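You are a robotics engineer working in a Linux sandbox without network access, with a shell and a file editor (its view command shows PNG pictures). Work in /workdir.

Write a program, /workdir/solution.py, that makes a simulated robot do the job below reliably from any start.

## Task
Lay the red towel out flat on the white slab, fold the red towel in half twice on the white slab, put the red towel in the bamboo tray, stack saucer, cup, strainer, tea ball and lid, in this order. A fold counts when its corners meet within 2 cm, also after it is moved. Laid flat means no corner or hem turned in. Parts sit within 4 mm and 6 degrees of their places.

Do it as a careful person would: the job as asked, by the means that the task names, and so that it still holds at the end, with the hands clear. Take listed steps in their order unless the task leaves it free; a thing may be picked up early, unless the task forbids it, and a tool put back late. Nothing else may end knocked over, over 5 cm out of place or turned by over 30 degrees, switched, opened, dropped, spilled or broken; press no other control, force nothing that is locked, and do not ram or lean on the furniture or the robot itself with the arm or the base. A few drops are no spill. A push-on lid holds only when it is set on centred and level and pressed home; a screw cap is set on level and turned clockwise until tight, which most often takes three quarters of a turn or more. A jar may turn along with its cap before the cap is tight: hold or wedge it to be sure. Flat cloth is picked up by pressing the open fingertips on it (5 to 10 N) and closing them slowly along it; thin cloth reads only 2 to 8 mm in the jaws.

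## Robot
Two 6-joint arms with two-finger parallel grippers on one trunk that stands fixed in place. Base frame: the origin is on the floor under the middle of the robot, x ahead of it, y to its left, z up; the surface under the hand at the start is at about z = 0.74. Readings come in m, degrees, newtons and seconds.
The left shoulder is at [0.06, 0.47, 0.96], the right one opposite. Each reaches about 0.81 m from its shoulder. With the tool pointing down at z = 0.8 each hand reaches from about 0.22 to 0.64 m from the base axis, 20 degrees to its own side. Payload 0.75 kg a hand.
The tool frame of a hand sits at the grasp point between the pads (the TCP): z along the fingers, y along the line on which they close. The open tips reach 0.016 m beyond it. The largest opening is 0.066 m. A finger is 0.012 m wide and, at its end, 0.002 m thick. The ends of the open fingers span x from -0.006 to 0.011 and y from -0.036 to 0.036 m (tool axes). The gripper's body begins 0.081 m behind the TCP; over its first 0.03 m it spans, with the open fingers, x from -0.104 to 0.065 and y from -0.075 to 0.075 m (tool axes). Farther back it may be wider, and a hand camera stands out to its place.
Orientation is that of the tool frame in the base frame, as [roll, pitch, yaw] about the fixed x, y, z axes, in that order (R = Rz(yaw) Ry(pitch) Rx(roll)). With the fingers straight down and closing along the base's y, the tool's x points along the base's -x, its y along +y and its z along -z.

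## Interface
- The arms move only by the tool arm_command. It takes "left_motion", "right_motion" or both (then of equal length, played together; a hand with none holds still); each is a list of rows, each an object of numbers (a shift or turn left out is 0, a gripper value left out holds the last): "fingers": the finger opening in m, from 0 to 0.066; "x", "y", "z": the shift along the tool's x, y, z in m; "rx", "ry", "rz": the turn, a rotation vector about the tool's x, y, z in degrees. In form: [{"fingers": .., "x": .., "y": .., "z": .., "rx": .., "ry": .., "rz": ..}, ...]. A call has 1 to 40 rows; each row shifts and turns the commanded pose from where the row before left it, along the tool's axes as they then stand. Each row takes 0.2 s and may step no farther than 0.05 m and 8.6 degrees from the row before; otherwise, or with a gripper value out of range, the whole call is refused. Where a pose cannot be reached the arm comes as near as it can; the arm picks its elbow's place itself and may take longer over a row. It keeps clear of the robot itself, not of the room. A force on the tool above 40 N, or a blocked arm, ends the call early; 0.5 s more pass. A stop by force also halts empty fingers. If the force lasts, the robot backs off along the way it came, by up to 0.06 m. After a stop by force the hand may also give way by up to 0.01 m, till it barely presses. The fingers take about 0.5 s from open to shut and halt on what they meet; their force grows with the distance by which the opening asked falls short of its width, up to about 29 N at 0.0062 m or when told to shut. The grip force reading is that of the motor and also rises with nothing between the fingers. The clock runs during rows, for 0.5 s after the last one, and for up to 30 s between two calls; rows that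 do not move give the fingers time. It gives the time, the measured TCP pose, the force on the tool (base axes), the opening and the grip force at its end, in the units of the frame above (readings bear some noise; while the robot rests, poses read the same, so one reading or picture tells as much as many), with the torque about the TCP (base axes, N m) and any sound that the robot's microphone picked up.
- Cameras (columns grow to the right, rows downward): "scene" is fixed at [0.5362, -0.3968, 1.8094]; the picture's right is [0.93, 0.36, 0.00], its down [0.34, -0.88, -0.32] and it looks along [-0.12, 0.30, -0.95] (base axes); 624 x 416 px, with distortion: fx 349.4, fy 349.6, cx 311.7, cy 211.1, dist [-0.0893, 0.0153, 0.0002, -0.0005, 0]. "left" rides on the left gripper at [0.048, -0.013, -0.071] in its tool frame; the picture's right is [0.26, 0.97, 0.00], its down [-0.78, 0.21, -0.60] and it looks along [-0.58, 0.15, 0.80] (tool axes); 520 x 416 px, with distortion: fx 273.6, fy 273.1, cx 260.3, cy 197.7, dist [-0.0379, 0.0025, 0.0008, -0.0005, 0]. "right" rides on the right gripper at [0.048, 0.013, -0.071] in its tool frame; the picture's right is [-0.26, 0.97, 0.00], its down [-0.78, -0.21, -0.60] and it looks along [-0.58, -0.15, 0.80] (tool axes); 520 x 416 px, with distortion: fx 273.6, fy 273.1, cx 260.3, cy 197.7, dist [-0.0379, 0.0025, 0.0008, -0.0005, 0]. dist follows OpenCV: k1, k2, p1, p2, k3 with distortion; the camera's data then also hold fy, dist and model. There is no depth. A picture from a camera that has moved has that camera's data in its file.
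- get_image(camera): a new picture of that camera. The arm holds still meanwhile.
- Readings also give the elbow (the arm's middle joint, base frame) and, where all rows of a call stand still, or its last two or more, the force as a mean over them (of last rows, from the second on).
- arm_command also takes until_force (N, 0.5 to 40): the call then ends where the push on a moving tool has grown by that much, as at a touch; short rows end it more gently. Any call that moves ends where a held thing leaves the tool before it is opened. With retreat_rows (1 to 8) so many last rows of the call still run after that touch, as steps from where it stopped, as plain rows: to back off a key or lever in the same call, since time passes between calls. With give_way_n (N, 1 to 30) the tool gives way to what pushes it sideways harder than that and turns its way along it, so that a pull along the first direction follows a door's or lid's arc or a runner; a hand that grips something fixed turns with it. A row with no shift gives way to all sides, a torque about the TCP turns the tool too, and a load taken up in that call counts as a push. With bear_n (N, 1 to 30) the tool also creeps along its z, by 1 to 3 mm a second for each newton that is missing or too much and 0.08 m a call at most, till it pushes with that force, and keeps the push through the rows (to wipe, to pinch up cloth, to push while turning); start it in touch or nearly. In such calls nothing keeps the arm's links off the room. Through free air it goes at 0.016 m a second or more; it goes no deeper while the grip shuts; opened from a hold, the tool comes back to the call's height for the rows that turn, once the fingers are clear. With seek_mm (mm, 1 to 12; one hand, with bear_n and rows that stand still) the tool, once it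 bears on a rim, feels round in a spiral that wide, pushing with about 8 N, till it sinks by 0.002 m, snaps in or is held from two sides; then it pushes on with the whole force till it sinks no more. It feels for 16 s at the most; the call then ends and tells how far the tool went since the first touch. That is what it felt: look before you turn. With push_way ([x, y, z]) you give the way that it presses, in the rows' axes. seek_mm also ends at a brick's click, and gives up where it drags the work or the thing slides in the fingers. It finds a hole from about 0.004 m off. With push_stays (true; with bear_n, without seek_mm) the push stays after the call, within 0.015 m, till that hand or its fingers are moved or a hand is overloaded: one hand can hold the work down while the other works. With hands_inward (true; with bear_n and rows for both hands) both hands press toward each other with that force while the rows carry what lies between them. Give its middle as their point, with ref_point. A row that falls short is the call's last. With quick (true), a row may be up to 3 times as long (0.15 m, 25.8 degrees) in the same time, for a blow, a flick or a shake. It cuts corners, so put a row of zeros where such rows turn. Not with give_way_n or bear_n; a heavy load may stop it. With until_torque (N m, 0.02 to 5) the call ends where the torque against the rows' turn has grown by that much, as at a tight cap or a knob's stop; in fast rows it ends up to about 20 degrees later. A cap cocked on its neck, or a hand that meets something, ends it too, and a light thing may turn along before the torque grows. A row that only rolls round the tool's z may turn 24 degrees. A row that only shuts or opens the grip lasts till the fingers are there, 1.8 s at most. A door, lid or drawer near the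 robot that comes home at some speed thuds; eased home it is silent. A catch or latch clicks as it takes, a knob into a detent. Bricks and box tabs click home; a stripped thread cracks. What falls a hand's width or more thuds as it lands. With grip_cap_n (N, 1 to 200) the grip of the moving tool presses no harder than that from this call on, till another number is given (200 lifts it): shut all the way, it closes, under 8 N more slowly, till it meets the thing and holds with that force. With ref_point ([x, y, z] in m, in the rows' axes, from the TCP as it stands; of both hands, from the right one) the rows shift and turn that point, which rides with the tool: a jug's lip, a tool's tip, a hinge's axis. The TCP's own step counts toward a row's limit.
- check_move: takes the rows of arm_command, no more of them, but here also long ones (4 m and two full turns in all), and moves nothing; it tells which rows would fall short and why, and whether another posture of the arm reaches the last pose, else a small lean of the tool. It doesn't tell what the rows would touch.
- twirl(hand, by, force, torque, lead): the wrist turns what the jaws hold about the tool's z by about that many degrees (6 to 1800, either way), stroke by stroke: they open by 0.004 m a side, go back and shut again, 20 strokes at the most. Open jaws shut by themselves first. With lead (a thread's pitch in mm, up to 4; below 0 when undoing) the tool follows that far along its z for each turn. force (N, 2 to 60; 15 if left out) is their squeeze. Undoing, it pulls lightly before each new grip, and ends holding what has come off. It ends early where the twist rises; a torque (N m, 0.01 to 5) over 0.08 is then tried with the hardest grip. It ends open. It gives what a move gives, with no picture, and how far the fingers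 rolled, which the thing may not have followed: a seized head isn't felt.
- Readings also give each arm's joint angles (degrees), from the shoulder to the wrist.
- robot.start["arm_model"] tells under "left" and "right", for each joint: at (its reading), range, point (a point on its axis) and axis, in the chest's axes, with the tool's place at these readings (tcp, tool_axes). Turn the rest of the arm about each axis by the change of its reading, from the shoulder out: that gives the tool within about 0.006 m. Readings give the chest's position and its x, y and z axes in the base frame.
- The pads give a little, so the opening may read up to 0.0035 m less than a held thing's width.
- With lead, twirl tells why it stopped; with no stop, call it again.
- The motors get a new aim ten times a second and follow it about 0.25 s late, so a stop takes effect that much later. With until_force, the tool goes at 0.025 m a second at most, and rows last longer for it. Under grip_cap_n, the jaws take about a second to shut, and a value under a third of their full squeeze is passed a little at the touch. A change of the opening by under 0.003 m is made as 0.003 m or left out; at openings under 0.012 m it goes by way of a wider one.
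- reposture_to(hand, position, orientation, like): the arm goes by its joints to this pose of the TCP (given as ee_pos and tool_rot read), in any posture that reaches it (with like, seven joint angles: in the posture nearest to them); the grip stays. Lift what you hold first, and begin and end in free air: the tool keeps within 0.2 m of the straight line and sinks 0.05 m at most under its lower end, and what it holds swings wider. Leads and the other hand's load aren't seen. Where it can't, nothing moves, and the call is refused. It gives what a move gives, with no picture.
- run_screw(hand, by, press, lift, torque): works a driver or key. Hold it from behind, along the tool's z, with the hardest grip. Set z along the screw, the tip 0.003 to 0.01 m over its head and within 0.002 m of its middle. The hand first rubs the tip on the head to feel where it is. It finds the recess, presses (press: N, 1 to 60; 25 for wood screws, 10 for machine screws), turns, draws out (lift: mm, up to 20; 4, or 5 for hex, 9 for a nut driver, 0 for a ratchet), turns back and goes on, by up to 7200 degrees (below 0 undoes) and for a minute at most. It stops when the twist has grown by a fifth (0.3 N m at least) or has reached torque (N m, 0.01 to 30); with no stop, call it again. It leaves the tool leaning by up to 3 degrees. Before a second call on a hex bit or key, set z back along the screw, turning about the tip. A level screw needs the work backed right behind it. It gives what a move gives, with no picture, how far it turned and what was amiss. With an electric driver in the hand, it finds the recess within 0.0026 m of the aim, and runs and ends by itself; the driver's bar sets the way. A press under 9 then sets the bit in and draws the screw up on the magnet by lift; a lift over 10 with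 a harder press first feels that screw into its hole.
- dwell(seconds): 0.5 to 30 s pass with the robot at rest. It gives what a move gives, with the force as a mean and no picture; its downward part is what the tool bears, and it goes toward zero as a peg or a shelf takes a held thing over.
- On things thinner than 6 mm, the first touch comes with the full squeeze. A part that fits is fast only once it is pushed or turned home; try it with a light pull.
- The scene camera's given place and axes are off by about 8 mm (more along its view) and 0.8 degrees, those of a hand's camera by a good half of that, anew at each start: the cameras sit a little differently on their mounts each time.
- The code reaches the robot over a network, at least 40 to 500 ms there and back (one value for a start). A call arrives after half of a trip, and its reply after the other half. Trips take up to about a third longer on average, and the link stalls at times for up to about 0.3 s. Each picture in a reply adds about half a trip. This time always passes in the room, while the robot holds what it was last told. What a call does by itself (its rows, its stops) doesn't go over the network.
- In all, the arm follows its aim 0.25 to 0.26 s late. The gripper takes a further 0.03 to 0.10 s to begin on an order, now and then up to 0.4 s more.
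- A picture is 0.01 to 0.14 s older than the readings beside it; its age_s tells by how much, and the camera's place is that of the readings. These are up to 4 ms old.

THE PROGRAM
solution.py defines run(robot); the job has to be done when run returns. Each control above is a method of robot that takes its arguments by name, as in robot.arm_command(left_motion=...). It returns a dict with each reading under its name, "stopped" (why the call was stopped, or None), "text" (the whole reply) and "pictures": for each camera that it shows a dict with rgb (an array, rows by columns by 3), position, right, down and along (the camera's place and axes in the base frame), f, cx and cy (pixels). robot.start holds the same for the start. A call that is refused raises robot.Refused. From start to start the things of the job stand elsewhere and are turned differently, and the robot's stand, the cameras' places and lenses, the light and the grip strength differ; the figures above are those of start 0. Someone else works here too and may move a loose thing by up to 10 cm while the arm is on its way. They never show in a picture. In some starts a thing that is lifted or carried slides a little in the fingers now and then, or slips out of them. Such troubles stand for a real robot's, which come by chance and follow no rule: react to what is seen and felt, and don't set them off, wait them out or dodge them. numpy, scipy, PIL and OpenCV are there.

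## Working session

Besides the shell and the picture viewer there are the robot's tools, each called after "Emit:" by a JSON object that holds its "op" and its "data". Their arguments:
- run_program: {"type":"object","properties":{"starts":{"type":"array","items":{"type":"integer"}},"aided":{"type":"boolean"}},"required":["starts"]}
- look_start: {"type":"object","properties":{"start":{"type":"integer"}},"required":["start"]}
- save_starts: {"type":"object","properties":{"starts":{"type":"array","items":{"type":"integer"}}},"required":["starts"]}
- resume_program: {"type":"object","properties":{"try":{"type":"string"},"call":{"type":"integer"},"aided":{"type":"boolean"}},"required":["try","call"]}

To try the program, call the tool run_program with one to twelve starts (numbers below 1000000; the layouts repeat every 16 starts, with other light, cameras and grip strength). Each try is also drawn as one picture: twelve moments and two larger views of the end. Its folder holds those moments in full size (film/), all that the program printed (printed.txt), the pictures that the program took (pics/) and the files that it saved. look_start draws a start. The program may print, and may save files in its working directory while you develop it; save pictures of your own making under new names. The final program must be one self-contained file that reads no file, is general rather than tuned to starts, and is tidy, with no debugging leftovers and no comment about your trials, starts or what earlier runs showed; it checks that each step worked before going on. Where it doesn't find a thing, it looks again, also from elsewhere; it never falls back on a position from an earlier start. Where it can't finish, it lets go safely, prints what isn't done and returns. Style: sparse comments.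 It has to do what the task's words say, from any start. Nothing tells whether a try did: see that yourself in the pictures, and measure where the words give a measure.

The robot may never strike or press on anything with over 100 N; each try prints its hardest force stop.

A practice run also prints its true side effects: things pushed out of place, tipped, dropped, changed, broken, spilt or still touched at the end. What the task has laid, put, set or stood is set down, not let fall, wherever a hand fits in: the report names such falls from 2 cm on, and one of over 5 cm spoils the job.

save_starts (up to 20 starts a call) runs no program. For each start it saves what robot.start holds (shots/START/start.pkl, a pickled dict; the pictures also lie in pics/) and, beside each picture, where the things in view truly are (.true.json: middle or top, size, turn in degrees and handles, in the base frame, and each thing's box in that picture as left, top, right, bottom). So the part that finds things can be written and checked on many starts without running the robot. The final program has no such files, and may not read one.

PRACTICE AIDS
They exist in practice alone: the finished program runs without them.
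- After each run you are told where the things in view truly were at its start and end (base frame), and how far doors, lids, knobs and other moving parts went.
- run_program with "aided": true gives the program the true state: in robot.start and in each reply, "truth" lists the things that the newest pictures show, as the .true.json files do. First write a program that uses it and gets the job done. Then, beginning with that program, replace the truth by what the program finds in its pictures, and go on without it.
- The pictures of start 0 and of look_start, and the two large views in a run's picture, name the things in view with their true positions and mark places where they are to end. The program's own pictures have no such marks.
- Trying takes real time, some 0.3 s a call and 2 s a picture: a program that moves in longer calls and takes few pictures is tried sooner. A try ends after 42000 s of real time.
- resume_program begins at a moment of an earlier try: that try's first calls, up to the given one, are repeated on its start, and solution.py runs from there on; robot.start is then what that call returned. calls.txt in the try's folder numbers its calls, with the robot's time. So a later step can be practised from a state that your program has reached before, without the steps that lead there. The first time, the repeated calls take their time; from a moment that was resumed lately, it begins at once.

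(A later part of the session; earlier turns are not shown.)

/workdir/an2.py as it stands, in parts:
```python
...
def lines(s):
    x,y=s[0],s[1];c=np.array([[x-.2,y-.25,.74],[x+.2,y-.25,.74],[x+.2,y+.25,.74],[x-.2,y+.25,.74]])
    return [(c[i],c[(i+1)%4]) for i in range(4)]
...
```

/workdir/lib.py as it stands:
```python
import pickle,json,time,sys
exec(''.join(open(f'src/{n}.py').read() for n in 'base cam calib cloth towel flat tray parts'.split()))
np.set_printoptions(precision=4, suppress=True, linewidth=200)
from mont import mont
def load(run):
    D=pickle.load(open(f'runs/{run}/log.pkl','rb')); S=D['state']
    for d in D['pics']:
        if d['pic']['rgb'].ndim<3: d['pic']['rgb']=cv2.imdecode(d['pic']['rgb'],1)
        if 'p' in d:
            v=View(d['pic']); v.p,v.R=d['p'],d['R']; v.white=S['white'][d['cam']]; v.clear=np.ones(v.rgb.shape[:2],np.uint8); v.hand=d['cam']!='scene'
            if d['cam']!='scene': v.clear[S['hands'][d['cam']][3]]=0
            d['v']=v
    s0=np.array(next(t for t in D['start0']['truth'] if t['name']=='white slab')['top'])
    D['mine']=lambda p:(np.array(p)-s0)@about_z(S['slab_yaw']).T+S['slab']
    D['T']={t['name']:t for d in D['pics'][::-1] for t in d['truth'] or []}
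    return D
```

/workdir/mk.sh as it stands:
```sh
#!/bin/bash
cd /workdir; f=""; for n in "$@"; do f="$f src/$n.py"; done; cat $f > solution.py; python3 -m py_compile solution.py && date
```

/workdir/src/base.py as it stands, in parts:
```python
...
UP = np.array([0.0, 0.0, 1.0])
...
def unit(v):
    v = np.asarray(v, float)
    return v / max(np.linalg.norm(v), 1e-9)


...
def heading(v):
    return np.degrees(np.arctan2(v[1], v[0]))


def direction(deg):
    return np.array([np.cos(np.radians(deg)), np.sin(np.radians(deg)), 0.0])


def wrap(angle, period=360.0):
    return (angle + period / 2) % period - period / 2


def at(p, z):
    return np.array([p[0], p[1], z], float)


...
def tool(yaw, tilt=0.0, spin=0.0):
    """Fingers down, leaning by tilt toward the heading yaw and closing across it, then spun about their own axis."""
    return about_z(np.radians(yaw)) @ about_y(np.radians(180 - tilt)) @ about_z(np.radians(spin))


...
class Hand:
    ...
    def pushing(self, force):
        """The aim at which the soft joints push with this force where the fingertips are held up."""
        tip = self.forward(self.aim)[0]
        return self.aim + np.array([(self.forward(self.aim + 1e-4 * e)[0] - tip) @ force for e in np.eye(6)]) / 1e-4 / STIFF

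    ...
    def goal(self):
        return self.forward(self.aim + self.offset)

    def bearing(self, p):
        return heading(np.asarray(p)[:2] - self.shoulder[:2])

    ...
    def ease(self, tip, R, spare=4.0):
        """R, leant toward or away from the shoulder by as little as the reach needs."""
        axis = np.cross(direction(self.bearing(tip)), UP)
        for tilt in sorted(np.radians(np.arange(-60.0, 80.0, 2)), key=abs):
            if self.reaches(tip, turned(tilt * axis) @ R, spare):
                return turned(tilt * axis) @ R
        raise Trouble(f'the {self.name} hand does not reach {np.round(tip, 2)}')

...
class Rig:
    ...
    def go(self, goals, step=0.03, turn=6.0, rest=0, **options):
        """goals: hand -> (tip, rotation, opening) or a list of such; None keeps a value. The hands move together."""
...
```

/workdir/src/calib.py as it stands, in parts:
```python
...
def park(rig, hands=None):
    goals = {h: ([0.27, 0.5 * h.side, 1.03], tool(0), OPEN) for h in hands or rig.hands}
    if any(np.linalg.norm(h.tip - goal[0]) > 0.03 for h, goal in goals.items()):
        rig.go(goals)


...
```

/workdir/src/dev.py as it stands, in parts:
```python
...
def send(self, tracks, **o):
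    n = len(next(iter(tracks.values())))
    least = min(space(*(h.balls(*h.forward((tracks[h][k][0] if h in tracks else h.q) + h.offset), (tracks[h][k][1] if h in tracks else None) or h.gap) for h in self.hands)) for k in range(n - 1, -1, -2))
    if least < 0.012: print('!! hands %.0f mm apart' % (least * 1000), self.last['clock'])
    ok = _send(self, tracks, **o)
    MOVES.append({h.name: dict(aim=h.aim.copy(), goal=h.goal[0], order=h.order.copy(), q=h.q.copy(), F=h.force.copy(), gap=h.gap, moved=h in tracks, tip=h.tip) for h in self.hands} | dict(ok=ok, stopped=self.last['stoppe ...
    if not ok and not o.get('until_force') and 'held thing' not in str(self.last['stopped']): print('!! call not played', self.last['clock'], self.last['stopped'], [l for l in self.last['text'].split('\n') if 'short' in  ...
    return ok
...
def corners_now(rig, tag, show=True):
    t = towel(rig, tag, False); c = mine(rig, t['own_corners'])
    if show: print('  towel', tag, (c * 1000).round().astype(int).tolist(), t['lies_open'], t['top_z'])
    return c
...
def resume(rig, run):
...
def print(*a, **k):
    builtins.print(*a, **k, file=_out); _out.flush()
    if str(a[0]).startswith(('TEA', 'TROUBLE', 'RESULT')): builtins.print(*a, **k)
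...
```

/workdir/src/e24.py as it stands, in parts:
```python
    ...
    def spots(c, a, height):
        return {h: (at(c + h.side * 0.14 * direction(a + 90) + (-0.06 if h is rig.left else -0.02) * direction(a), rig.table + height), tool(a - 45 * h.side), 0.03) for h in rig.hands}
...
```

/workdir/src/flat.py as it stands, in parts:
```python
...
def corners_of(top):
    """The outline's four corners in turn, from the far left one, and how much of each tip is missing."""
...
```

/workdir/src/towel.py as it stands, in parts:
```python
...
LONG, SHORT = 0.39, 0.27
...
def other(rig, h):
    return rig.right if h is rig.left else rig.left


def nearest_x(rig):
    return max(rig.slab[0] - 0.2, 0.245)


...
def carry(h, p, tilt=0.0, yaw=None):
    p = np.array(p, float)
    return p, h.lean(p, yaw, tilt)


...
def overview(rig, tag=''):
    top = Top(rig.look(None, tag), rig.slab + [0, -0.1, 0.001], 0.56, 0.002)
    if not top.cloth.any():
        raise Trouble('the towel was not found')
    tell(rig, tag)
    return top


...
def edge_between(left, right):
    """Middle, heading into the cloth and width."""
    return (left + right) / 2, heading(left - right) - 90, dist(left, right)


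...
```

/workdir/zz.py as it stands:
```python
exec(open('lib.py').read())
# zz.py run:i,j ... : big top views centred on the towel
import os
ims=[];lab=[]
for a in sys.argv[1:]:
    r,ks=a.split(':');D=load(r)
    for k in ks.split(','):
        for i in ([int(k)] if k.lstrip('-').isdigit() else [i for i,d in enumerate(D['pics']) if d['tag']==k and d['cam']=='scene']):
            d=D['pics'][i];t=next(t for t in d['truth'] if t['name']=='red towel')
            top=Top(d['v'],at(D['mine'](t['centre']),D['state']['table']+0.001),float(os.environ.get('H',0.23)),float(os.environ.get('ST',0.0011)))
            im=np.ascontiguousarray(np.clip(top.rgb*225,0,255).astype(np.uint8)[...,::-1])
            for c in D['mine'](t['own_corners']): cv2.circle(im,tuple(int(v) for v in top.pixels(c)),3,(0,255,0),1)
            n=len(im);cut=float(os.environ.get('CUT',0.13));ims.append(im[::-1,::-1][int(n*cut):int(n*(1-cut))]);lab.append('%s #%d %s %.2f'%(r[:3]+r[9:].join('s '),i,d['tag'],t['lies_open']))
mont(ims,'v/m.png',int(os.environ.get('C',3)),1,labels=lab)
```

View /workdir/v/m.png

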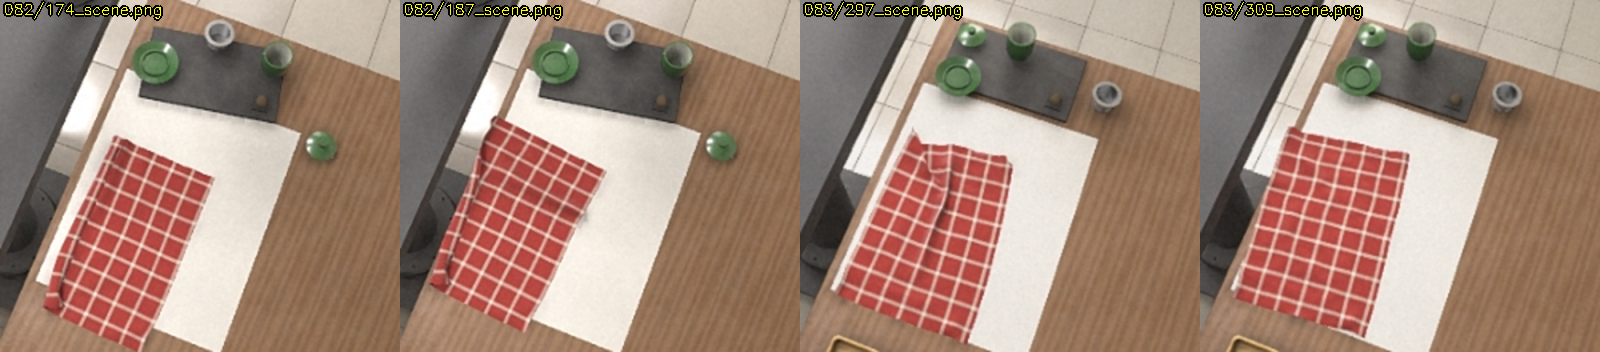

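```bash
cd /workdir && echo 600 > dog.txt && cat >> src/towel.py <<'EOF'


def bear(rig, forces):
    """Has these hands, whose fingertips are at the table, press on it."""
    rig.send({h: [(h.pushing(-force * UP), None)] * 2 for h, force in forces.items()}, free=False)


def slide(rig, start, goal, spots):
    """Moves the towel from start to goal (centre, heading) under fingertips pressed on each hand's spot (ahead, left)."""
    def poses(share, height):
        centre, yaw = (a + share * (b - a) for a, b in zip(start, goal))
        places = {h: at(centre + ahead * direction(yaw) + left * direction(yaw + 90), rig.table + height) for h, (ahead, left) in spots.items()}
        return {h: (*carry(h, p, 0, yaw - (start[1] + goal[1]) / 2 - 45 * h.side), 0.03) for h, p in places.items()}

    for height in (0.08, 0.015):
        rig.go(poses(0, height))
    rig.go(poses(0, -0.004), step=0.006, free=False)
    rig.go({h: [poses(share, -0.004)[h] for share in (0.33, 0.67, 1)] for h in spots}, step=0.01, free=False)
    rig.go(poses(1, 0.06), step=0.015)
EOF
cat > src/e44.py <<'EOF'

def brush(rig, h, pin, lines):
    """The other hand holds the towel down at pin while this one's fingertips graze along these lines."""
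    holder = other(rig, h)
    def pose(p, height, yaw):
        p = at(p, rig.table + height)
        return p, h.ease(p, tool(yaw)), 0.04
    yaws = [h.bearing(a) - 45 * -h.side + wrap(heading(b - a) - h.bearing(a) + 45 * -h.side, 180) for a, b in lines]
    rig.go({holder: (*carry(holder, at(pin, rig.table + 0.07), 25), 0.06), h: pose(lines[0][1], 0.09, yaws[0])})
    rig.go({holder: carry(holder, at(pin, rig.table), 25)}, step=0.012, free=False)
    bear(rig, {holder: 14})
    for (a, b), yaw in zip(lines, yaws):
        rig.go({h: [pose(a, 0.045, yaw), pose(a, 0.012, yaw)]})
        rig.go({h: [pose(a, 0.0015, yaw), pose((a + b) / 2, 0.0015, yaw)]}, step=0.012, free=False)
        mid = h.tip - h.goal[0]
        rig.go({h: [pose(b, 0.0015, yaw)]}, step=0.012, free=False)
        print('  swept', round(yaw), ((holder.tip - at(pin, rig.table)) * 1000).round(1), (mid * 1000).round(1), ((h.tip - h.goal[0]) * 1000).round(1))
        rig.go({h: pose(b, 0.045, yaw)}); corners_now(rig, 'swept')
    rig.go({holder: carry(holder, at(pin, rig.table + 0.07), 25)})

def job(rig):
    L, R = rig.hands
    resume(rig, '081')
    points, _ = corners_of(overview(rig, 'laid'))
    middle, yaw, width = edge_between(points[0], points[3])
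    slide(rig, (middle, yaw), (at([nearest_x(rig) + 0.31, middle[1]], middle[2]), 0), {h: (-0.09, 0.13 * h.side) for h in rig.hands})
    park(rig)
    for h in rig.hands:
        points, _ = corners_of(overview(rig, 'laid'))
        middle, yaw, width = edge_between(points[0], points[3])
        def spot(s, t): return middle - s * direction(yaw) + t * h.side * direction(yaw + 90)
        pin = spot(0.035, -0.08); lines = []
        for t in (0.03, 0.11, 0.18):
            way = spot(SHORT, t) - pin
            lines.append((pin + 0.52 * way, pin + way + 0.02 * unit(way)))
        brush(rig, h, pin, lines[::-1]); park(rig)
    overview(rig, 'laid')
EOF
./mk.sh base cam calib cloth dev towel flat tray e44
```

```text
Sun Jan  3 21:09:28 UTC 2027
```

Emit:
{"op": "resume_program", "data": {"try": "081_start12", "call": 139, "aided": true}}

```text
start 12: the program did not end by itself; ended at 308 s after 0 calls; force stops 0; side effects: towel tray was pushed out of place; picture: runs/084_start12/film.png
truly, at the start (base frame, m): red towel middle [0.618, 0.201, 0.761], its own corners [[0.659, 0.314, 0.742], [0.565, 0.208, 0.742], [0.622, 0.094, 0.741], [0.7, 0.2, 0.741]], 23% lying open; white slab top [0.448, 0.08, 0.74], turned -90.0 degrees; towel tray top [0.447, -0.323, 0.746], turned -94.0 degrees; green saucer middle [0.302, 0.358, 0.757], turned 30.0 degrees; green tea cup middle [0.543, 0.446, 0.783], turned 84.0 degrees; tea strainer middle [0.41, 0.458, 0.771], turned 114.0 degrees; pressed tea ball middle [0.546, 0.358, 0.762], turned -81.0 degrees; green cup lid middle [0.697, 0.316, 0.756], turned -29.0 degrees; tea board middle [0.427, 0.386, 0.747], turned -80.0 degrees; bamboo tray middle [0.447, -0.323, 0.751], turned -94.0 degrees
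truly, at the end (base frame, m): red towel middle [0.379, -0.024, 0.743], its own corners [[0.326, -0.196, 0.742], [0.306, 0.172, 0.75], [0.512, 0.168, 0.744], [0.502, -0.227, 0.742]], 85% lying open; white slab top [0.448, 0.08, 0.74], turned -90.0 degrees; towel tray top [0.423, -0.452, 0.746], turned -90.0 degrees; green saucer middle [0.302, 0.358, 0.757], turned 30.0 degrees; green tea cup middle [0.543, 0.446, 0.783], turned 84.0 degrees; tea strainer middle [0.41, 0.458, 0.771], turned 114.0 degrees; pressed tea ball middle [0.546, 0.358, 0.762], turned -81.0 degrees; green cup lid middle [0.697, 0.316, 0.756], turned -29.0 degrees; bamboo tray middle [0.423, -0.452, 0.751], turned -90.0 degrees; tea board middle [0.427, 0.386, 0.747], turned -80.0 degrees
```

Emit:
{"op": "resume_program", "data": {"try": "081_start2", "call": 156, "aided": true}}

```text
start 2: the program did not end by itself; ended at 297 s after 0 calls; force stops 0; side effects: towel tray was pushed out of place; picture: runs/085_start2/film.png
truly, at the start (base frame, m): red towel middle [0.595, 0.174, 0.762], its own corners [[0.614, 0.284, 0.742], [0.545, 0.157, 0.741], [0.584, 0.044, 0.741], [0.68, 0.236, 0.741]], 23% lying open; white slab top [0.448, 0.03, 0.74], turned -90.0 degrees; towel tray top [0.466, -0.365, 0.746], turned -78.0 degrees; green saucer middle [0.314, 0.348, 0.757], turned -168.0 degrees; green tea cup middle [0.676, 0.348, 0.773], turned 108.0 degrees; tea strainer middle [0.435, 0.305, 0.771], turned 163.0 degrees; pressed tea ball middle [0.535, 0.327, 0.762], turned -91.0 degrees; green cup lid middle [0.483, 0.446, 0.766], turned 3.0 degrees; tea board middle [0.423, 0.375, 0.747], turned -90.0 degrees; bamboo tray middle [0.466, -0.365,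 0.751], turned -78.0 degrees
truly, at the end (base frame, m): red towel middle [0.368, 0.007, 0.742], its own corners [[0.475, -0.2, 0.742], [0.51, 0.194, 0.745], [0.303, 0.2, 0.766], [0.309, -0.177, 0.743]], 82% lying open; white slab top [0.448, 0.03, 0.74], turned -90.0 degrees; towel tray top [0.431, -0.446, 0.746], turned -90.0 degrees; green saucer middle [0.314, 0.348, 0.757], turned -168.0 degrees; green tea cup middle [0.676, 0.348, 0.773], turned 108.0 degrees; tea strainer middle [0.435, 0.305, 0.771], turned 163.0 degrees; pressed tea ball middle [0.535, 0.327, 0.762], turned -91.0 degrees; green cup lid middle [0.483, 0.446, 0.766], turned 3.0 degrees; bamboo tray middle [0.431, -0.446, 0.751], turned -90.0 degrees; tea board middle [0.423, 0.375, 0.747], turned -90.0 degrees
```

```bash
cd /workdir; R=$(cd runs; ls -d 08[4-9]*); for r in $R; do cut -c1-130 runs/$r/mine.txt; done;  ST=0.0013 C=4 python3 zz.py $(for r in $R; do echo $r:laid; done)
```

```text
Traceback (most recent call last):
  File "/workdir/zz.py", line 6, in <module>
    r,ks=a.split(':');D=load(r)
                        ~~~~^^^
  File "<string>", line 6, in load
FileNotFoundError: [Errno 2] No such file or directory: 'runs/084_start12/log.pkl'
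```

```bash
cd /workdir && ls && ls src old && wc -l src/*.py && cat mk.sh sum.sh && cat src/dev.py
```

```text
__pycache__
after.py
an1.py
an2.py
an3.py
an4.py
an5.py
an6.py
an7.py
an8.py
callat.py
dog.txt
first.py
g.py
hg.py
hv.py
lay.py
lib.py
mk.sh
mont.py
off.py
old
pics
pin.py
pv.py
runs
sh.py
shots
solution.py
src
start0
sum.sh
t1.py
t10.py
t11.py
t12.py
t13.py
t14.py
t15.py
t2.py
t3.py
t4.py
t5.py
t6.py
t7.py
t8.py
t9.py
tv.py
v
variant.txt
z.py
zh.py
zz.py
old:
cloth_v1.py
flat_v1.py
fold_v1.py
fold_v2.py
towel_v1.py
towel_v2.py
tray_v1.py

src:
base.py
calib.py
cam.py
cloth.py
dev.py
e1.py
e10.py
e11.py
e12.py
e13.py
e14.py
e15.py
e16.py
e17.py
e18.py
e19.py
e2.py
e20.py
e21.py
e22.py
e23.py
e24.py
e25.py
e26.py
e27.py
e28.py
e29.py
e3.py
e30.py
e31.py
e32.py
e33.py
e34.py
e35.py
e36.py
e4.py
e40.py
e41.py
e42.py
e43.py
e44.py
e5.py
e6.py
e7.py
e8.py
e9.py
flat.py
fold.py
fold_old.py
parts.py
tea.py
tea_roll.py
towel.py
tray.py
x.py
   287 src/base.py
   120 src/calib.py
   118 src/cam.py
   114 src/cloth.py
   117 src/dev.py
    28 src/e1.py
    28 src/e10.py
    29 src/e11.py
    33 src/e12.py
    15 src/e13.py
    29 src/e14.py
    27 src/e15.py
    30 src/e16.py
    32 src/e17.py
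    23 src/e18.py
    20 src/e19.py
    53 src/e2.py
    17 src/e20.py
    15 src/e21.py
    38 src/e22.py
    29 src/e23.py
    23 src/e24.py
    11 src/e25.py
    31 src/e26.py
    21 src/e27.py
    13 src/e28.py
    16 src/e29.py
    17 src/e3.py
    23 src/e30.py
    23 src/e31.py
    16 src/e32.py
    36 src/e33.py
    14 src/e34.py
     4 src/e35.py
    26 src/e36.py
    18 src/e4.py
     7 src/e40.py
    10 src/e41.py
    24 src/e42.py
    17 src/e43.py
    37 src/e44.py
    44 src/e5.py
    53 src/e6.py
    22 src/e7.py
    35 src/e8.py
     8 src/e9.py
   202 src/flat.py
   155 src/fold.py
   173 src/fold_old.py
   181 src/parts.py
   304 src/tea.py
   311 src/tea_roll.py
   139 src/towel.py
    68 src/tray.py
    73 src/x.py
  3357 total
#!/bin/bash
cd /workdir; f=""; for n in "$@"; do f="$f src/$n.py"; done; cat $f > solution.py; python3 -m py_compile solution.py && date
#!/bin/bash
# sum.sh run : one line per start
for d in $(ls -d /workdir/runs/$1_start* | sort -V); do echo "== ${d##*start}: $(grep -E "  end |taut|SLIP|!!|hangs|pinch|reach|\[state" $d/mine.txt | sed -E 's/array//g; s/\[\[.*\]\] open//; s/ top .*//; s/end \[[^]]*\] T/end/; s/pinch (.)[^t]*t.*tilt ([0-9]+).*gap ([0-9.]+).*/P\1\2 \3/; s/SLIP.*/SLIP/; s/ 0\.00/ ../g; s/T c/c/g' | cut -c1-70 | tr -d "'\n" | tr -s ' ')"; done

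import pickle
np.set_printoptions(precision=4, suppress=True, linewidth=200)
LOG, MOVES = [], []
def truth(rig, name='red towel', reply=None):
    for t in (reply or rig.last).get('truth') or []:
        if t['name'] == name: return t
_look = Rig.look
def look(self, hand=None, tag=''):
    v = _look(self, hand); LOG[-1].update(p=v.p, R=v.R, tag=tag, table=self.table); return v
Rig.look = look
_picture = Rig.picture
def picture(self, cam, tag=''):
    pic = _picture(self, cam)
    LOG.append(dict(tag=tag, cam=cam, pic=dict(pic, rgb=cv2.imencode('.jpg', pic['rgb'], [cv2.IMWRITE_JPEG_QUALITY, 93, cv2.IMWRITE_JPEG_SAMPLING_FACTOR, cv2.IMWRITE_JPEG_SAMPLING_FACTOR_444])[1]), truth=self.seen.get('truth'), q={h.name: h.q.copy() for h in self.hands}, gap={h.name: h.gap for h in self.hands}, off={h.name: h.offset.copy() for h in self.hands}, clock=self.last['clock'], call=len(MOVES)))
    return pic
Rig.picture = picture
_send = Rig.send
def send(self, tracks, **o):
    n = len(next(iter(tracks.values())))
    least = min(space(*(h.balls(*h.forward((tracks[h][k][0] if h in tracks else h.q) + h.offset), (tracks[h][k][1] if h in tracks else None) or h.gap) for h in self.hands)) for k in range(n - 1, -1, -2))
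    if least < 0.012: print('!! hands %.0f mm apart' % (least * 1000), self.last['clock'])
    ok = _send(self, tracks, **o)
    MOVES.append({h.name: dict(aim=h.aim.copy(), goal=h.goal[0], order=h.order.copy(), q=h.q.copy(), F=h.force.copy(), gap=h.gap, moved=h in tracks, tip=h.tip) for h in self.hands} | dict(ok=ok, stopped=self.last['stopped'], clock=self.last['clock'], text=self.last['text'], n=len(next(iter(tracks.values()))), o=o))
    if not ok and not o.get('until_force') and 'held thing' not in str(self.last['stopped']): print('!! call not played', self.last['clock'], self.last['stopped'], [l for l in self.last['text'].split('\n') if 'short' in l])
    return ok
Rig.send = send
def state(rig, tag, h=None):
    s = '%-8s t=%.0f ' % (tag, rig.last['clock'])
    for k in ([h] if h else rig.hands):
        s += '%s %s gap %.4f F %s | ' % (k.name[0], k.tip, k.gap, k.force)
    print(s)
def towel(rig, tag, show=True):
    rig.look(None, tag)
    t = truth(rig, reply=rig.seen)
    if t and show: print('  towel', tag, t['own_corners'], t['lies_open'], t['top_z'], {k: v for k, v in t.items() if k not in ('name', 'centre', 'corners', 'own_corners', 'lies_open', 'top_z', 'box')} or '')
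    return t
def save(**extra):
    pickle.dump(dict(pics=LOG, moves=MOVES, **extra), open('log.pkl', 'wb'))

def mine(rig, p):
    s = np.array(truth(rig, 'white slab', rig.start0)['top'])
    return (np.array(p) - s) @ about_z(rig.slab_yaw).T + rig.slab
def corners_now(rig, tag, show=True):
    t = towel(rig, tag, False); c = mine(rig, t['own_corners'])
    if show: print('  towel', tag, (c * 1000).round().astype(int).tolist(), t['lies_open'], t['top_z'])
    return c
def keep(rig):
    return dict(table=rig.table, slab=rig.slab, slab_yaw=rig.slab_yaw, scene=rig.scene, hands={h.name: (h.offset, h.shift, h.mount, h.fingers) for h in rig.hands},
                white={h.name if h else 'scene': w for h, w in rig.white.items()})
def resume(rig, run):
    if len(run) == 3:
        import glob
        key = lambda st: np.round(st['pictures']['scene']['position'] if 'scene' in st.get('pictures', {}) else rig.robot.get_image(camera='scene')['pictures']['scene']['position'], 4).tolist()
        me = key({})
        run = next(d.split('/')[-2] for d in glob.glob(f'/workdir/runs/{run}_start*/log.pkl') if key(pickle.load(open(d, 'rb'))['start0']) == me)
    S = pickle.load(open(f'/workdir/runs/{run}/log.pkl', 'rb'))
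    rig.start0 = S.get('start0', S['start']); S = S['state']
    rig.table, rig.slab, rig.slab_yaw, rig.scene = S['table'], S['slab'], S['slab_yaw'], S['scene']
    rig.white = {None: S['white']['scene']}
    for h in rig.hands:
        h.offset, h.shift, h.mount, h.fingers = S['hands'][h.name]; rig.white[h] = S['white'][h.name]

def run(robot):
    rig = Rig(robot); rig.start0 = robot.start
    try: job(rig)
    except Trouble as e: print('TROUBLE', e)
    finally: save(start=robot.start, start0=rig.start0, state=keep(rig))

def variant():
    lines = open('/workdir/variant.txt').read().strip().split('\n')
    open('/workdir/variant.txt', 'w').write('\n'.join(lines[1:]) + '\n')
    print('VARIANT', lines[0]); return eval(lines[0])
def spreadof(rig, tag):
    t = towel(rig, tag, False); c = mine(rig, t['own_corners'])
    d = max(dist(a, b) for a in c for b in c)
    print('  %s spread %.0f' % (tag, d * 1000), ((c - at(c.mean(0), rig.table)) * 1000).round().astype(int).tolist(), 'at', c.mean(0)[:2].round(3), t['lies_open'], t['top_z'])
    return c, mine(rig, t['corners'])
def press_open(rig, hands, to=0.064, force=3):
    down = {h: h.aim for h in hands}
    rig.send({h: [(h.pushing(-force * UP), o) for o in np.linspace(0, to, int(to / 0.008) + 1)] for h in hands}, free=False)
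    for h in hands: h.aim = down[h]
    rig.go({h: (h.goal[0] + 0.05 * UP,) for h in hands}, step=0.015)
def audit(rig, path, gap=0.01):
    L, R = rig.hands
    print('  audit', [('' if all(h.reaches(*p[h][:2], 1) for h in p) else 'X', round(space(*(h.balls(*p[h][:2], gap) for h in rig.hands)) * 1000),
          round(min((b[0][:, 2] - b[1])[:14].min() - rig.table for b in (h.balls(*p[h][:2], gap) for h in rig.hands)) * 1000)) for p in path])
    return path
def true_tray(rig):
    rig.look(None, 'tray'); t = truth(rig, 'towel tray', rig.seen)
    return at(mine(rig, t['top']), rig.table), wrap(t['yaw'] + 90 + np.degrees(rig.slab_yaw), 180)
def off_truth(rig, part, foot, axis):
    t = truth(rig, {'saucer': 'green saucer', 'cup': 'green tea cup', 'strainer': 'tea strainer', 'tea ball': 'pressed tea ball', 'lid': 'green cup lid'}[part.name], rig.seen)
    return '' if not t else 'T%s t%d' % (((foot + axis * part.height / 2 - mine(rig, t['centre'])) * 1000).round(1), t['tilt'])
def tea_report(rig):
    T = {t['name']: t for d in LOG for t in d['truth'] or []}
    c = [np.array(T[n]['centre']) for n in ('green saucer', 'green tea cup', 'tea strainer', 'pressed tea ball', 'green cup lid')]
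    print('TEA', [('%.1f' % (dist(c[a], c[b]) * 1000), '%.0f' % ((c[a][2] - c[b][2]) * 1000)) for a, b in ((1, 0), (2, 1), (3, 2), (4, 2))], rig.last['clock'])
import builtins, io
_out = open('mine.txt', 'w')
def print(*a, **k):
    builtins.print(*a, **k, file=_out); _out.flush()
    if str(a[0]).startswith(('TEA', 'TROUBLE', 'RESULT')): builtins.print(*a, **k)
def tell(rig, tag):
    t = truth(rig, reply=rig.seen)
    if t: print('  [%s t=%.0f]' % (tag, rig.last['clock']), ((mine(rig, t['own_corners']) - rig.table * UP) * 1000).round().astype(int).tolist(), 'open', t['lies_open'], 'top', t['top_z'])
    return t

def from_corner(rig, p):
    t = truth(rig, reply=rig.seen)
    if not t: return ''
    d = np.linalg.norm(mine(rig, t['own_corners']) - p, axis=1); return 'T c%d %.0f' % (d.argmin(), d.min() * 1000)
def held_corners(rig):
    if not rig.robot.start.get('truth'): return ''
    rig.look(None, 'taut'); return [from_corner(rig, h.tip) for h in rig.hands]
import threading, os
_dog = threading.Timer(float(open('/workdir/dog.txt').read()), lambda: os._exit(3)); _dog.daemon = True; _dog.start()
```

```bash
cd /workdir && cat src/base.py
```

```text
from functools import cached_property

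import numpy as np
import cv2
from scipy import ndimage, optimize
from scipy.spatial.transform import Rotation as Rot

TIP = np.array([0.003, 0.0, 0.016])     # middle of the fingertips, tool axes
UPPER, FORE, WRIST = np.array([0.0595, 0.0, 0.3]), 0.3, 0.2
LOW = np.radians([-170, -100, 24, -170, 16, -172])
HIGH = np.radians([170, 68, 174, 170, 123, 172])
BAND = np.radians([0.12, 0.7, 0.4, 0.25, 0.22, 0.15])      # how far friction holds a joint behind its order
STIFF = np.array([45.0, 160, 140, 12, 35, 12])              # N m a radian
BODY_BALLS = [(x, y, -0.089, 0.017) for x in (-0.014, 0.014) for y in (-0.06, -0.03, 0, 0.03, 0.06)] + \
             [(-0.085, 0, -0.115, 0.031), (-0.045, 0, -0.125, 0.02), (0, 0, -0.125, 0.032), (0, 0, -0.16, 0.032)]
FINGER_BALLS = [(0.003, 0.001, 0.011, 0.006), (0.002, 0.005, -0.004, 0.011), (0.001, 0.008, -0.027, 0.018), (0, 0.008, -0.055, 0.027)]
OPEN = 0.066
SLAB = (0.4, 0.5)
UP = np.array([0.0, 0.0, 1.0])


class Trouble(Exception):
    pass


class Slip(Exception):
    pass


# ---------------------------------------------------------------- geometry

def unit(v):
    v = np.asarray(v, float)
    return v / max(np.linalg.norm(v), 1e-9)


def dist(a, b):
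    return float(np.linalg.norm(np.asarray(a)[:2] - np.asarray(b)[:2]))


def heading(v):
    return np.degrees(np.arctan2(v[1], v[0]))


def direction(deg):
    return np.array([np.cos(np.radians(deg)), np.sin(np.radians(deg)), 0.0])


def wrap(angle, period=360.0):
    return (angle + period / 2) % period - period / 2


def at(p, z):
    return np.array([p[0], p[1], z], float)


def about_y(a):
    c, s = np.cos(a), np.sin(a)
    return np.array([[c, 0, s], [0, 1, 0], [-s, 0, c]])


def about_z(a):
    c, s = np.cos(a), np.sin(a)
    return np.array([[c, -s, 0], [s, c, 0], [0, 0, 1]])


def turned(vector):
    return cv2.Rodrigues(np.array(vector, float))[0]


def turn_between(Ra, Rb):
    return Rot.from_matrix(Ra.T @ Rb).as_rotvec()


def tool(yaw, tilt=0.0, spin=0.0):
    """Fingers down, leaning by tilt toward the heading yaw and closing across it, then spun about their own axis."""
    return about_z(np.radians(yaw)) @ about_y(np.radians(180 - tilt)) @ about_z(np.radians(spin))


# ---------------------------------------------------------------- arms

class Hand:
    """Poses are those of the fingertips' middle; joint vectors are in radians, without the offsets the motors don't see."""

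    def __init__(self, name, start):
        self.name, self.side = name, 1.0 if name == 'left' else -1.0
        self.shoulder = np.array(start['chest position'], float) + start['arm_model'][name]['point'][1]
        self.offset, self.shift = np.zeros(6), np.zeros(3)
        self.mount = self.load = None
        self.read(start)
        self.order = self.aim = self.slack = self.q

    def links(self, q):
        upper = about_z(q[0]) @ about_y(q[1])
        fore = upper @ about_y(q[2])
        R = fore @ about_z(q[3]) @ about_y(q[4]) @ about_z(q[5])
        elbow = self.shoulder + self.shift + upper @ UPPER
        wrist = elbow + FORE * fore[:, 2]
        return elbow, wrist, wrist + WRIST * R[:, 2], R

    def forward(self, q):
        _, _, tcp, R = self.links(q)
        return tcp + R @ TIP, R

    def inverse(self, tip, R, near):
        w = tip - R @ TIP - WRIST * R[:, 2] - self.shoulder - self.shift
        upper, crook = np.linalg.norm(UPPER), np.arctan2(UPPER[0], UPPER[2])
        bend = np.arccos(np.clip((w @ w - upper ** 2 - FORE ** 2) / (2 * upper * FORE), -1, 1))
        rise = np.arctan2(np.hypot(w[0], w[1]), w[2]) - np.arctan2(FORE * np.sin(bend), upper + FORE * np.cos(bend))
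        arm = [np.arctan2(w[1], w[0]), rise - crook, bend + crook]
        M = (about_z(arm[0]) @ about_y(arm[1] + arm[2])).T @ R
        a, b, c = np.arctan2(M[1, 2], M[0, 2]), np.arccos(np.clip(M[2, 2], -1, 1)), np.arctan2(M[2, 1], -M[2, 0])
        return near + wrap(np.array(arm + [a, b, c]) - near, 2 * np.pi)

    def read(self, reply):
        n, s = self.name, -self.side
        j = reply[n + '_joint angles']
        R = Rot.from_euler('xyz', reply[n + '_tool_rot'], degrees=True).as_matrix()
        rough = np.radians([s * j[0], j[1], j[3], s * j[4], j[5], s * j[6]])
        fine = self.inverse(reply[n + '_ee_pos'] + self.shift + R @ TIP, R, rough)
        self.q = fine if np.abs(fine - rough).max() < 0.01 else rough
        self.gap, self.force = reply[n + '_finger_gap'], np.array(reply[n + '_ft_force'], float)

    def order_for(self, aim, gain=1.0):
        """The order that brings the joints to aim: friction holds each a dead band behind its order, at slack."""
        change = aim - self.slack
        moves = np.abs(change) > 0.15 * BAND
        self.slack = np.where(moves, self.slack + change, self.slack)
        self.order = np.where(moves, self.slack + np.sign(change) * BAND - (1 - gain) * change, self.order)
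        self.aim = aim
        return self.order

    def row(self, a, b):
        (_, _, p, R), (_, _, p2, R2) = self.links(a), self.links(b)
        return [*map(float, R.T @ (p2 - p)), *map(float, np.degrees(turn_between(R, R2)))]

    def pushing(self, force):
        """The aim at which the soft joints push with this force where the fingertips are held up."""
        tip = self.forward(self.aim)[0]
        return self.aim + np.array([(self.forward(self.aim + 1e-4 * e)[0] - tip) @ force for e in np.eye(6)]) / 1e-4 / STIFF

    @property
    def pose(self):
        return self.forward(self.q + self.offset)

    @property
    def tip(self):
        return self.pose[0]

    @property
    def goal(self):
        return self.forward(self.aim + self.offset)

    def bearing(self, p):
        return heading(np.asarray(p)[:2] - self.shoulder[:2])

    def reaches(self, tip, R, spare=0.0):
        q = self.inverse(np.asarray(tip, float), R, np.array([0, 0, 1, 0, 1.0, 0]))
        return bool(np.all(q > LOW + np.radians(spare)) and np.all(q < HIGH - np.radians(spare)))

    def tilt_for(self, tip, yaw, wish=0.0):
        """The tilt nearest to wish with which tip is reached with ease, or None."""
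        tilts = sorted(np.arange(-45.0, 80.0), key=lambda t: abs(t - wish))
        return next((t for t in tilts if self.reaches(tip, tool(yaw, t), 4)), None)

    def lean(self, tip, yaw=None, wish=0.0):
        yaw = self.bearing(tip) if yaw is None else yaw
        tilt = self.tilt_for(tip, yaw, wish)
        if tilt is None:
            raise Trouble(f'the {self.name} hand does not reach {np.round(tip, 2)}')
        return tool(yaw, tilt)

    def ease(self, tip, R, spare=4.0):
        """R, leant toward or away from the shoulder by as little as the reach needs."""
        axis = np.cross(direction(self.bearing(tip)), UP)
        for tilt in sorted(np.radians(np.arange(-60.0, 80.0, 2)), key=abs):
            if self.reaches(tip, turned(tilt * axis) @ R, spare):
                return turned(tilt * axis) @ R
        raise Trouble(f'the {self.name} hand does not reach {np.round(tip, 2)}')

    def balls(self, tip, R, gap=OPEN):
        """Centres and radii of balls that fill the hand and the forearm."""
        fingers = [(x, s * (gap / 2 + y), z, r) for s in (-1, 1) for x, y, z, r in FINGER_BALLS]
        own = np.array(BODY_BALLS + fingers + [(0.05, -0.013 * self.side, -0.073, 0.017)])
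        elbow, wrist, tcp, _ = self.links(self.inverse(np.asarray(tip, float), R, np.array([0, 0, 1, 0, 1.0, 0])))
        return np.r_[tcp + own[:, :3] @ R.T, np.linspace(wrist, elbow, 7)], np.r_[own[:, 3], [0.035] * 7]


def space(a, b):
    """Least distance between two sets of balls."""
    return float((np.linalg.norm(a[0][:, None] - b[0], axis=2) - a[1][:, None] - b[1]).min())


class Rig:
    def __init__(self, robot):
        self.robot = robot
        self.left, self.right = Hand('left', robot.start), Hand('right', robot.start)
        self.hands = (self.left, self.right)
        self.last = robot.start
        self.table = 0.74
        self.scene = None
        self.white = {}

    def send(self, tracks, free=True, gain=1.0, **options):
        """tracks: hand -> [(joints, opening)], one a row. True if all rows were played."""
        rows = {h: [] for h in tracks}
        for steps in zip(*tracks.values()):
            before = {h: h.order for h in tracks}
            moves = {h: h.order_for(aim, gain) - before[h] for h, (aim, _) in zip(tracks, steps)}
            sizes = [np.linalg.norm(np.reshape(h.row(before[h], h.order), (2, 3)), axis=1) for h in tracks]
            n = int(np.max(sizes / np.array([0.045, 7.8]))) + 1
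            for h, (_, opening) in zip(tracks, steps):
                for k in range(n):
                    row = dict(zip(('x', 'y', 'z', 'rx', 'ry', 'rz'), h.row(before[h] + moves[h] * k / n, before[h] + moves[h] * (k + 1) / n)))
                    rows[h].append(row if opening is None else dict(row, fingers=float(np.clip(opening, 0, OPEN))))
        played = True
        for k in range(0, len(rows[h]), 40):
            if played:
                self.last = self.robot.arm_command(**{h.name + '_motion': r[k:k + 40] for h, r in rows.items()}, **options)
                played = not (self.last['stopped'] or 'short by' in self.last['text'])
        for h in self.hands:
            h.read(self.last)
        for h in tracks:
            if not played:
                h.order = h.aim = h.slack = h.q
            elif free:
                h.order, h.slack = h.order + h.q - h.slack, h.q
        return played

    def go(self, goals, step=0.03, turn=6.0, rest=0, **options):
        """goals: hand -> (tip, rotation, opening) or a list of such; None keeps a value. The hands move together."""
        goals = {h: g if isinstance(g, list) else [g] for h, g in goals.items()}
        tracks = {h: [] for h in goals}
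        now = {h: h.goal for h in goals}
        for k in range(len(next(iter(goals.values())))):
            legs, n = {}, 1
            for h, g in goals.items():
                tip, R, opening = (tuple(g[k]) + (None, None))[:3]
                tip, R = now[h][0] if tip is None else np.asarray(tip, float), now[h][1] if R is None else R
                legs[h] = (*now[h], tip, turn_between(now[h][1], R), opening)
                n = max(n, np.linalg.norm(tip - now[h][0]) / step, np.degrees(np.linalg.norm(legs[h][3])) / turn)
                now[h] = (tip, R)
            n = int(np.ceil(n - 1e-6))
            for h, (a, Ra, b, w, opening) in legs.items():
                for i in range(1, n + 1):
                    near, tip = (tracks[h][-1][0] if tracks[h] else h.aim) + h.offset, a + (b - a) * i / n
                    q = h.inverse(tip, h.ease(tip, Ra @ turned(w * i / n), 0), near)
                    tracks[h].append((q - h.offset, opening))
        return self.send({h: t + [t[-1]] * rest for h, t in tracks.items()}, **options)

    def settle(self, hands, within=0.0015, tries=3, height=None):
        """Repeats the last aim till the fingertips are there, within that much aside and that height."""
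        for _ in range(tries):
            off = [h for h in hands if dist(h.tip, h.goal[0]) > within or abs(h.tip[2] - h.goal[0][2]) > (height or within)]
            if off:
                self.send({h: [(h.aim, None)] * 2 for h in off}, gain=0.5)

    def fingers(self, hands, opening, **options):
        """Moves only the fingers, and waits till they stand."""
        for _ in range(6):
            before = [h.gap for h in hands]
            self.last = self.robot.arm_command(**{h.name + '_motion': [{'fingers': float(opening)}] for h in hands}, **options)
            for h in self.hands:
                h.read(self.last)
            if all(abs(h.gap - gap) < 0.0004 or abs(h.gap - opening) < 0.001 for h, gap in zip(hands, before)):
                break

    def picture(self, camera):
        self.seen = self.robot.get_image(camera=camera)
        return self.seen['pictures'][camera]

    def look(self, hand=None):
        return self.place(View(self.picture(hand.name if hand else 'scene'), hand))

    def place(self, view):
        hand = view.hand
        if self.scene is None:
            return view
        view.white = self.white[hand]
        view.clear = np.ones(view.rgb.shape[:2], np.uint8)
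        if hand:
            _, _, tcp, R = hand.links(hand.q + hand.offset)
            view.p, view.R = tcp + R @ hand.mount[0], R @ hand.mount[1]
            view.clear[hand.fingers] = 0
        else:
            view.p, view.R = self.scene
        return view
```

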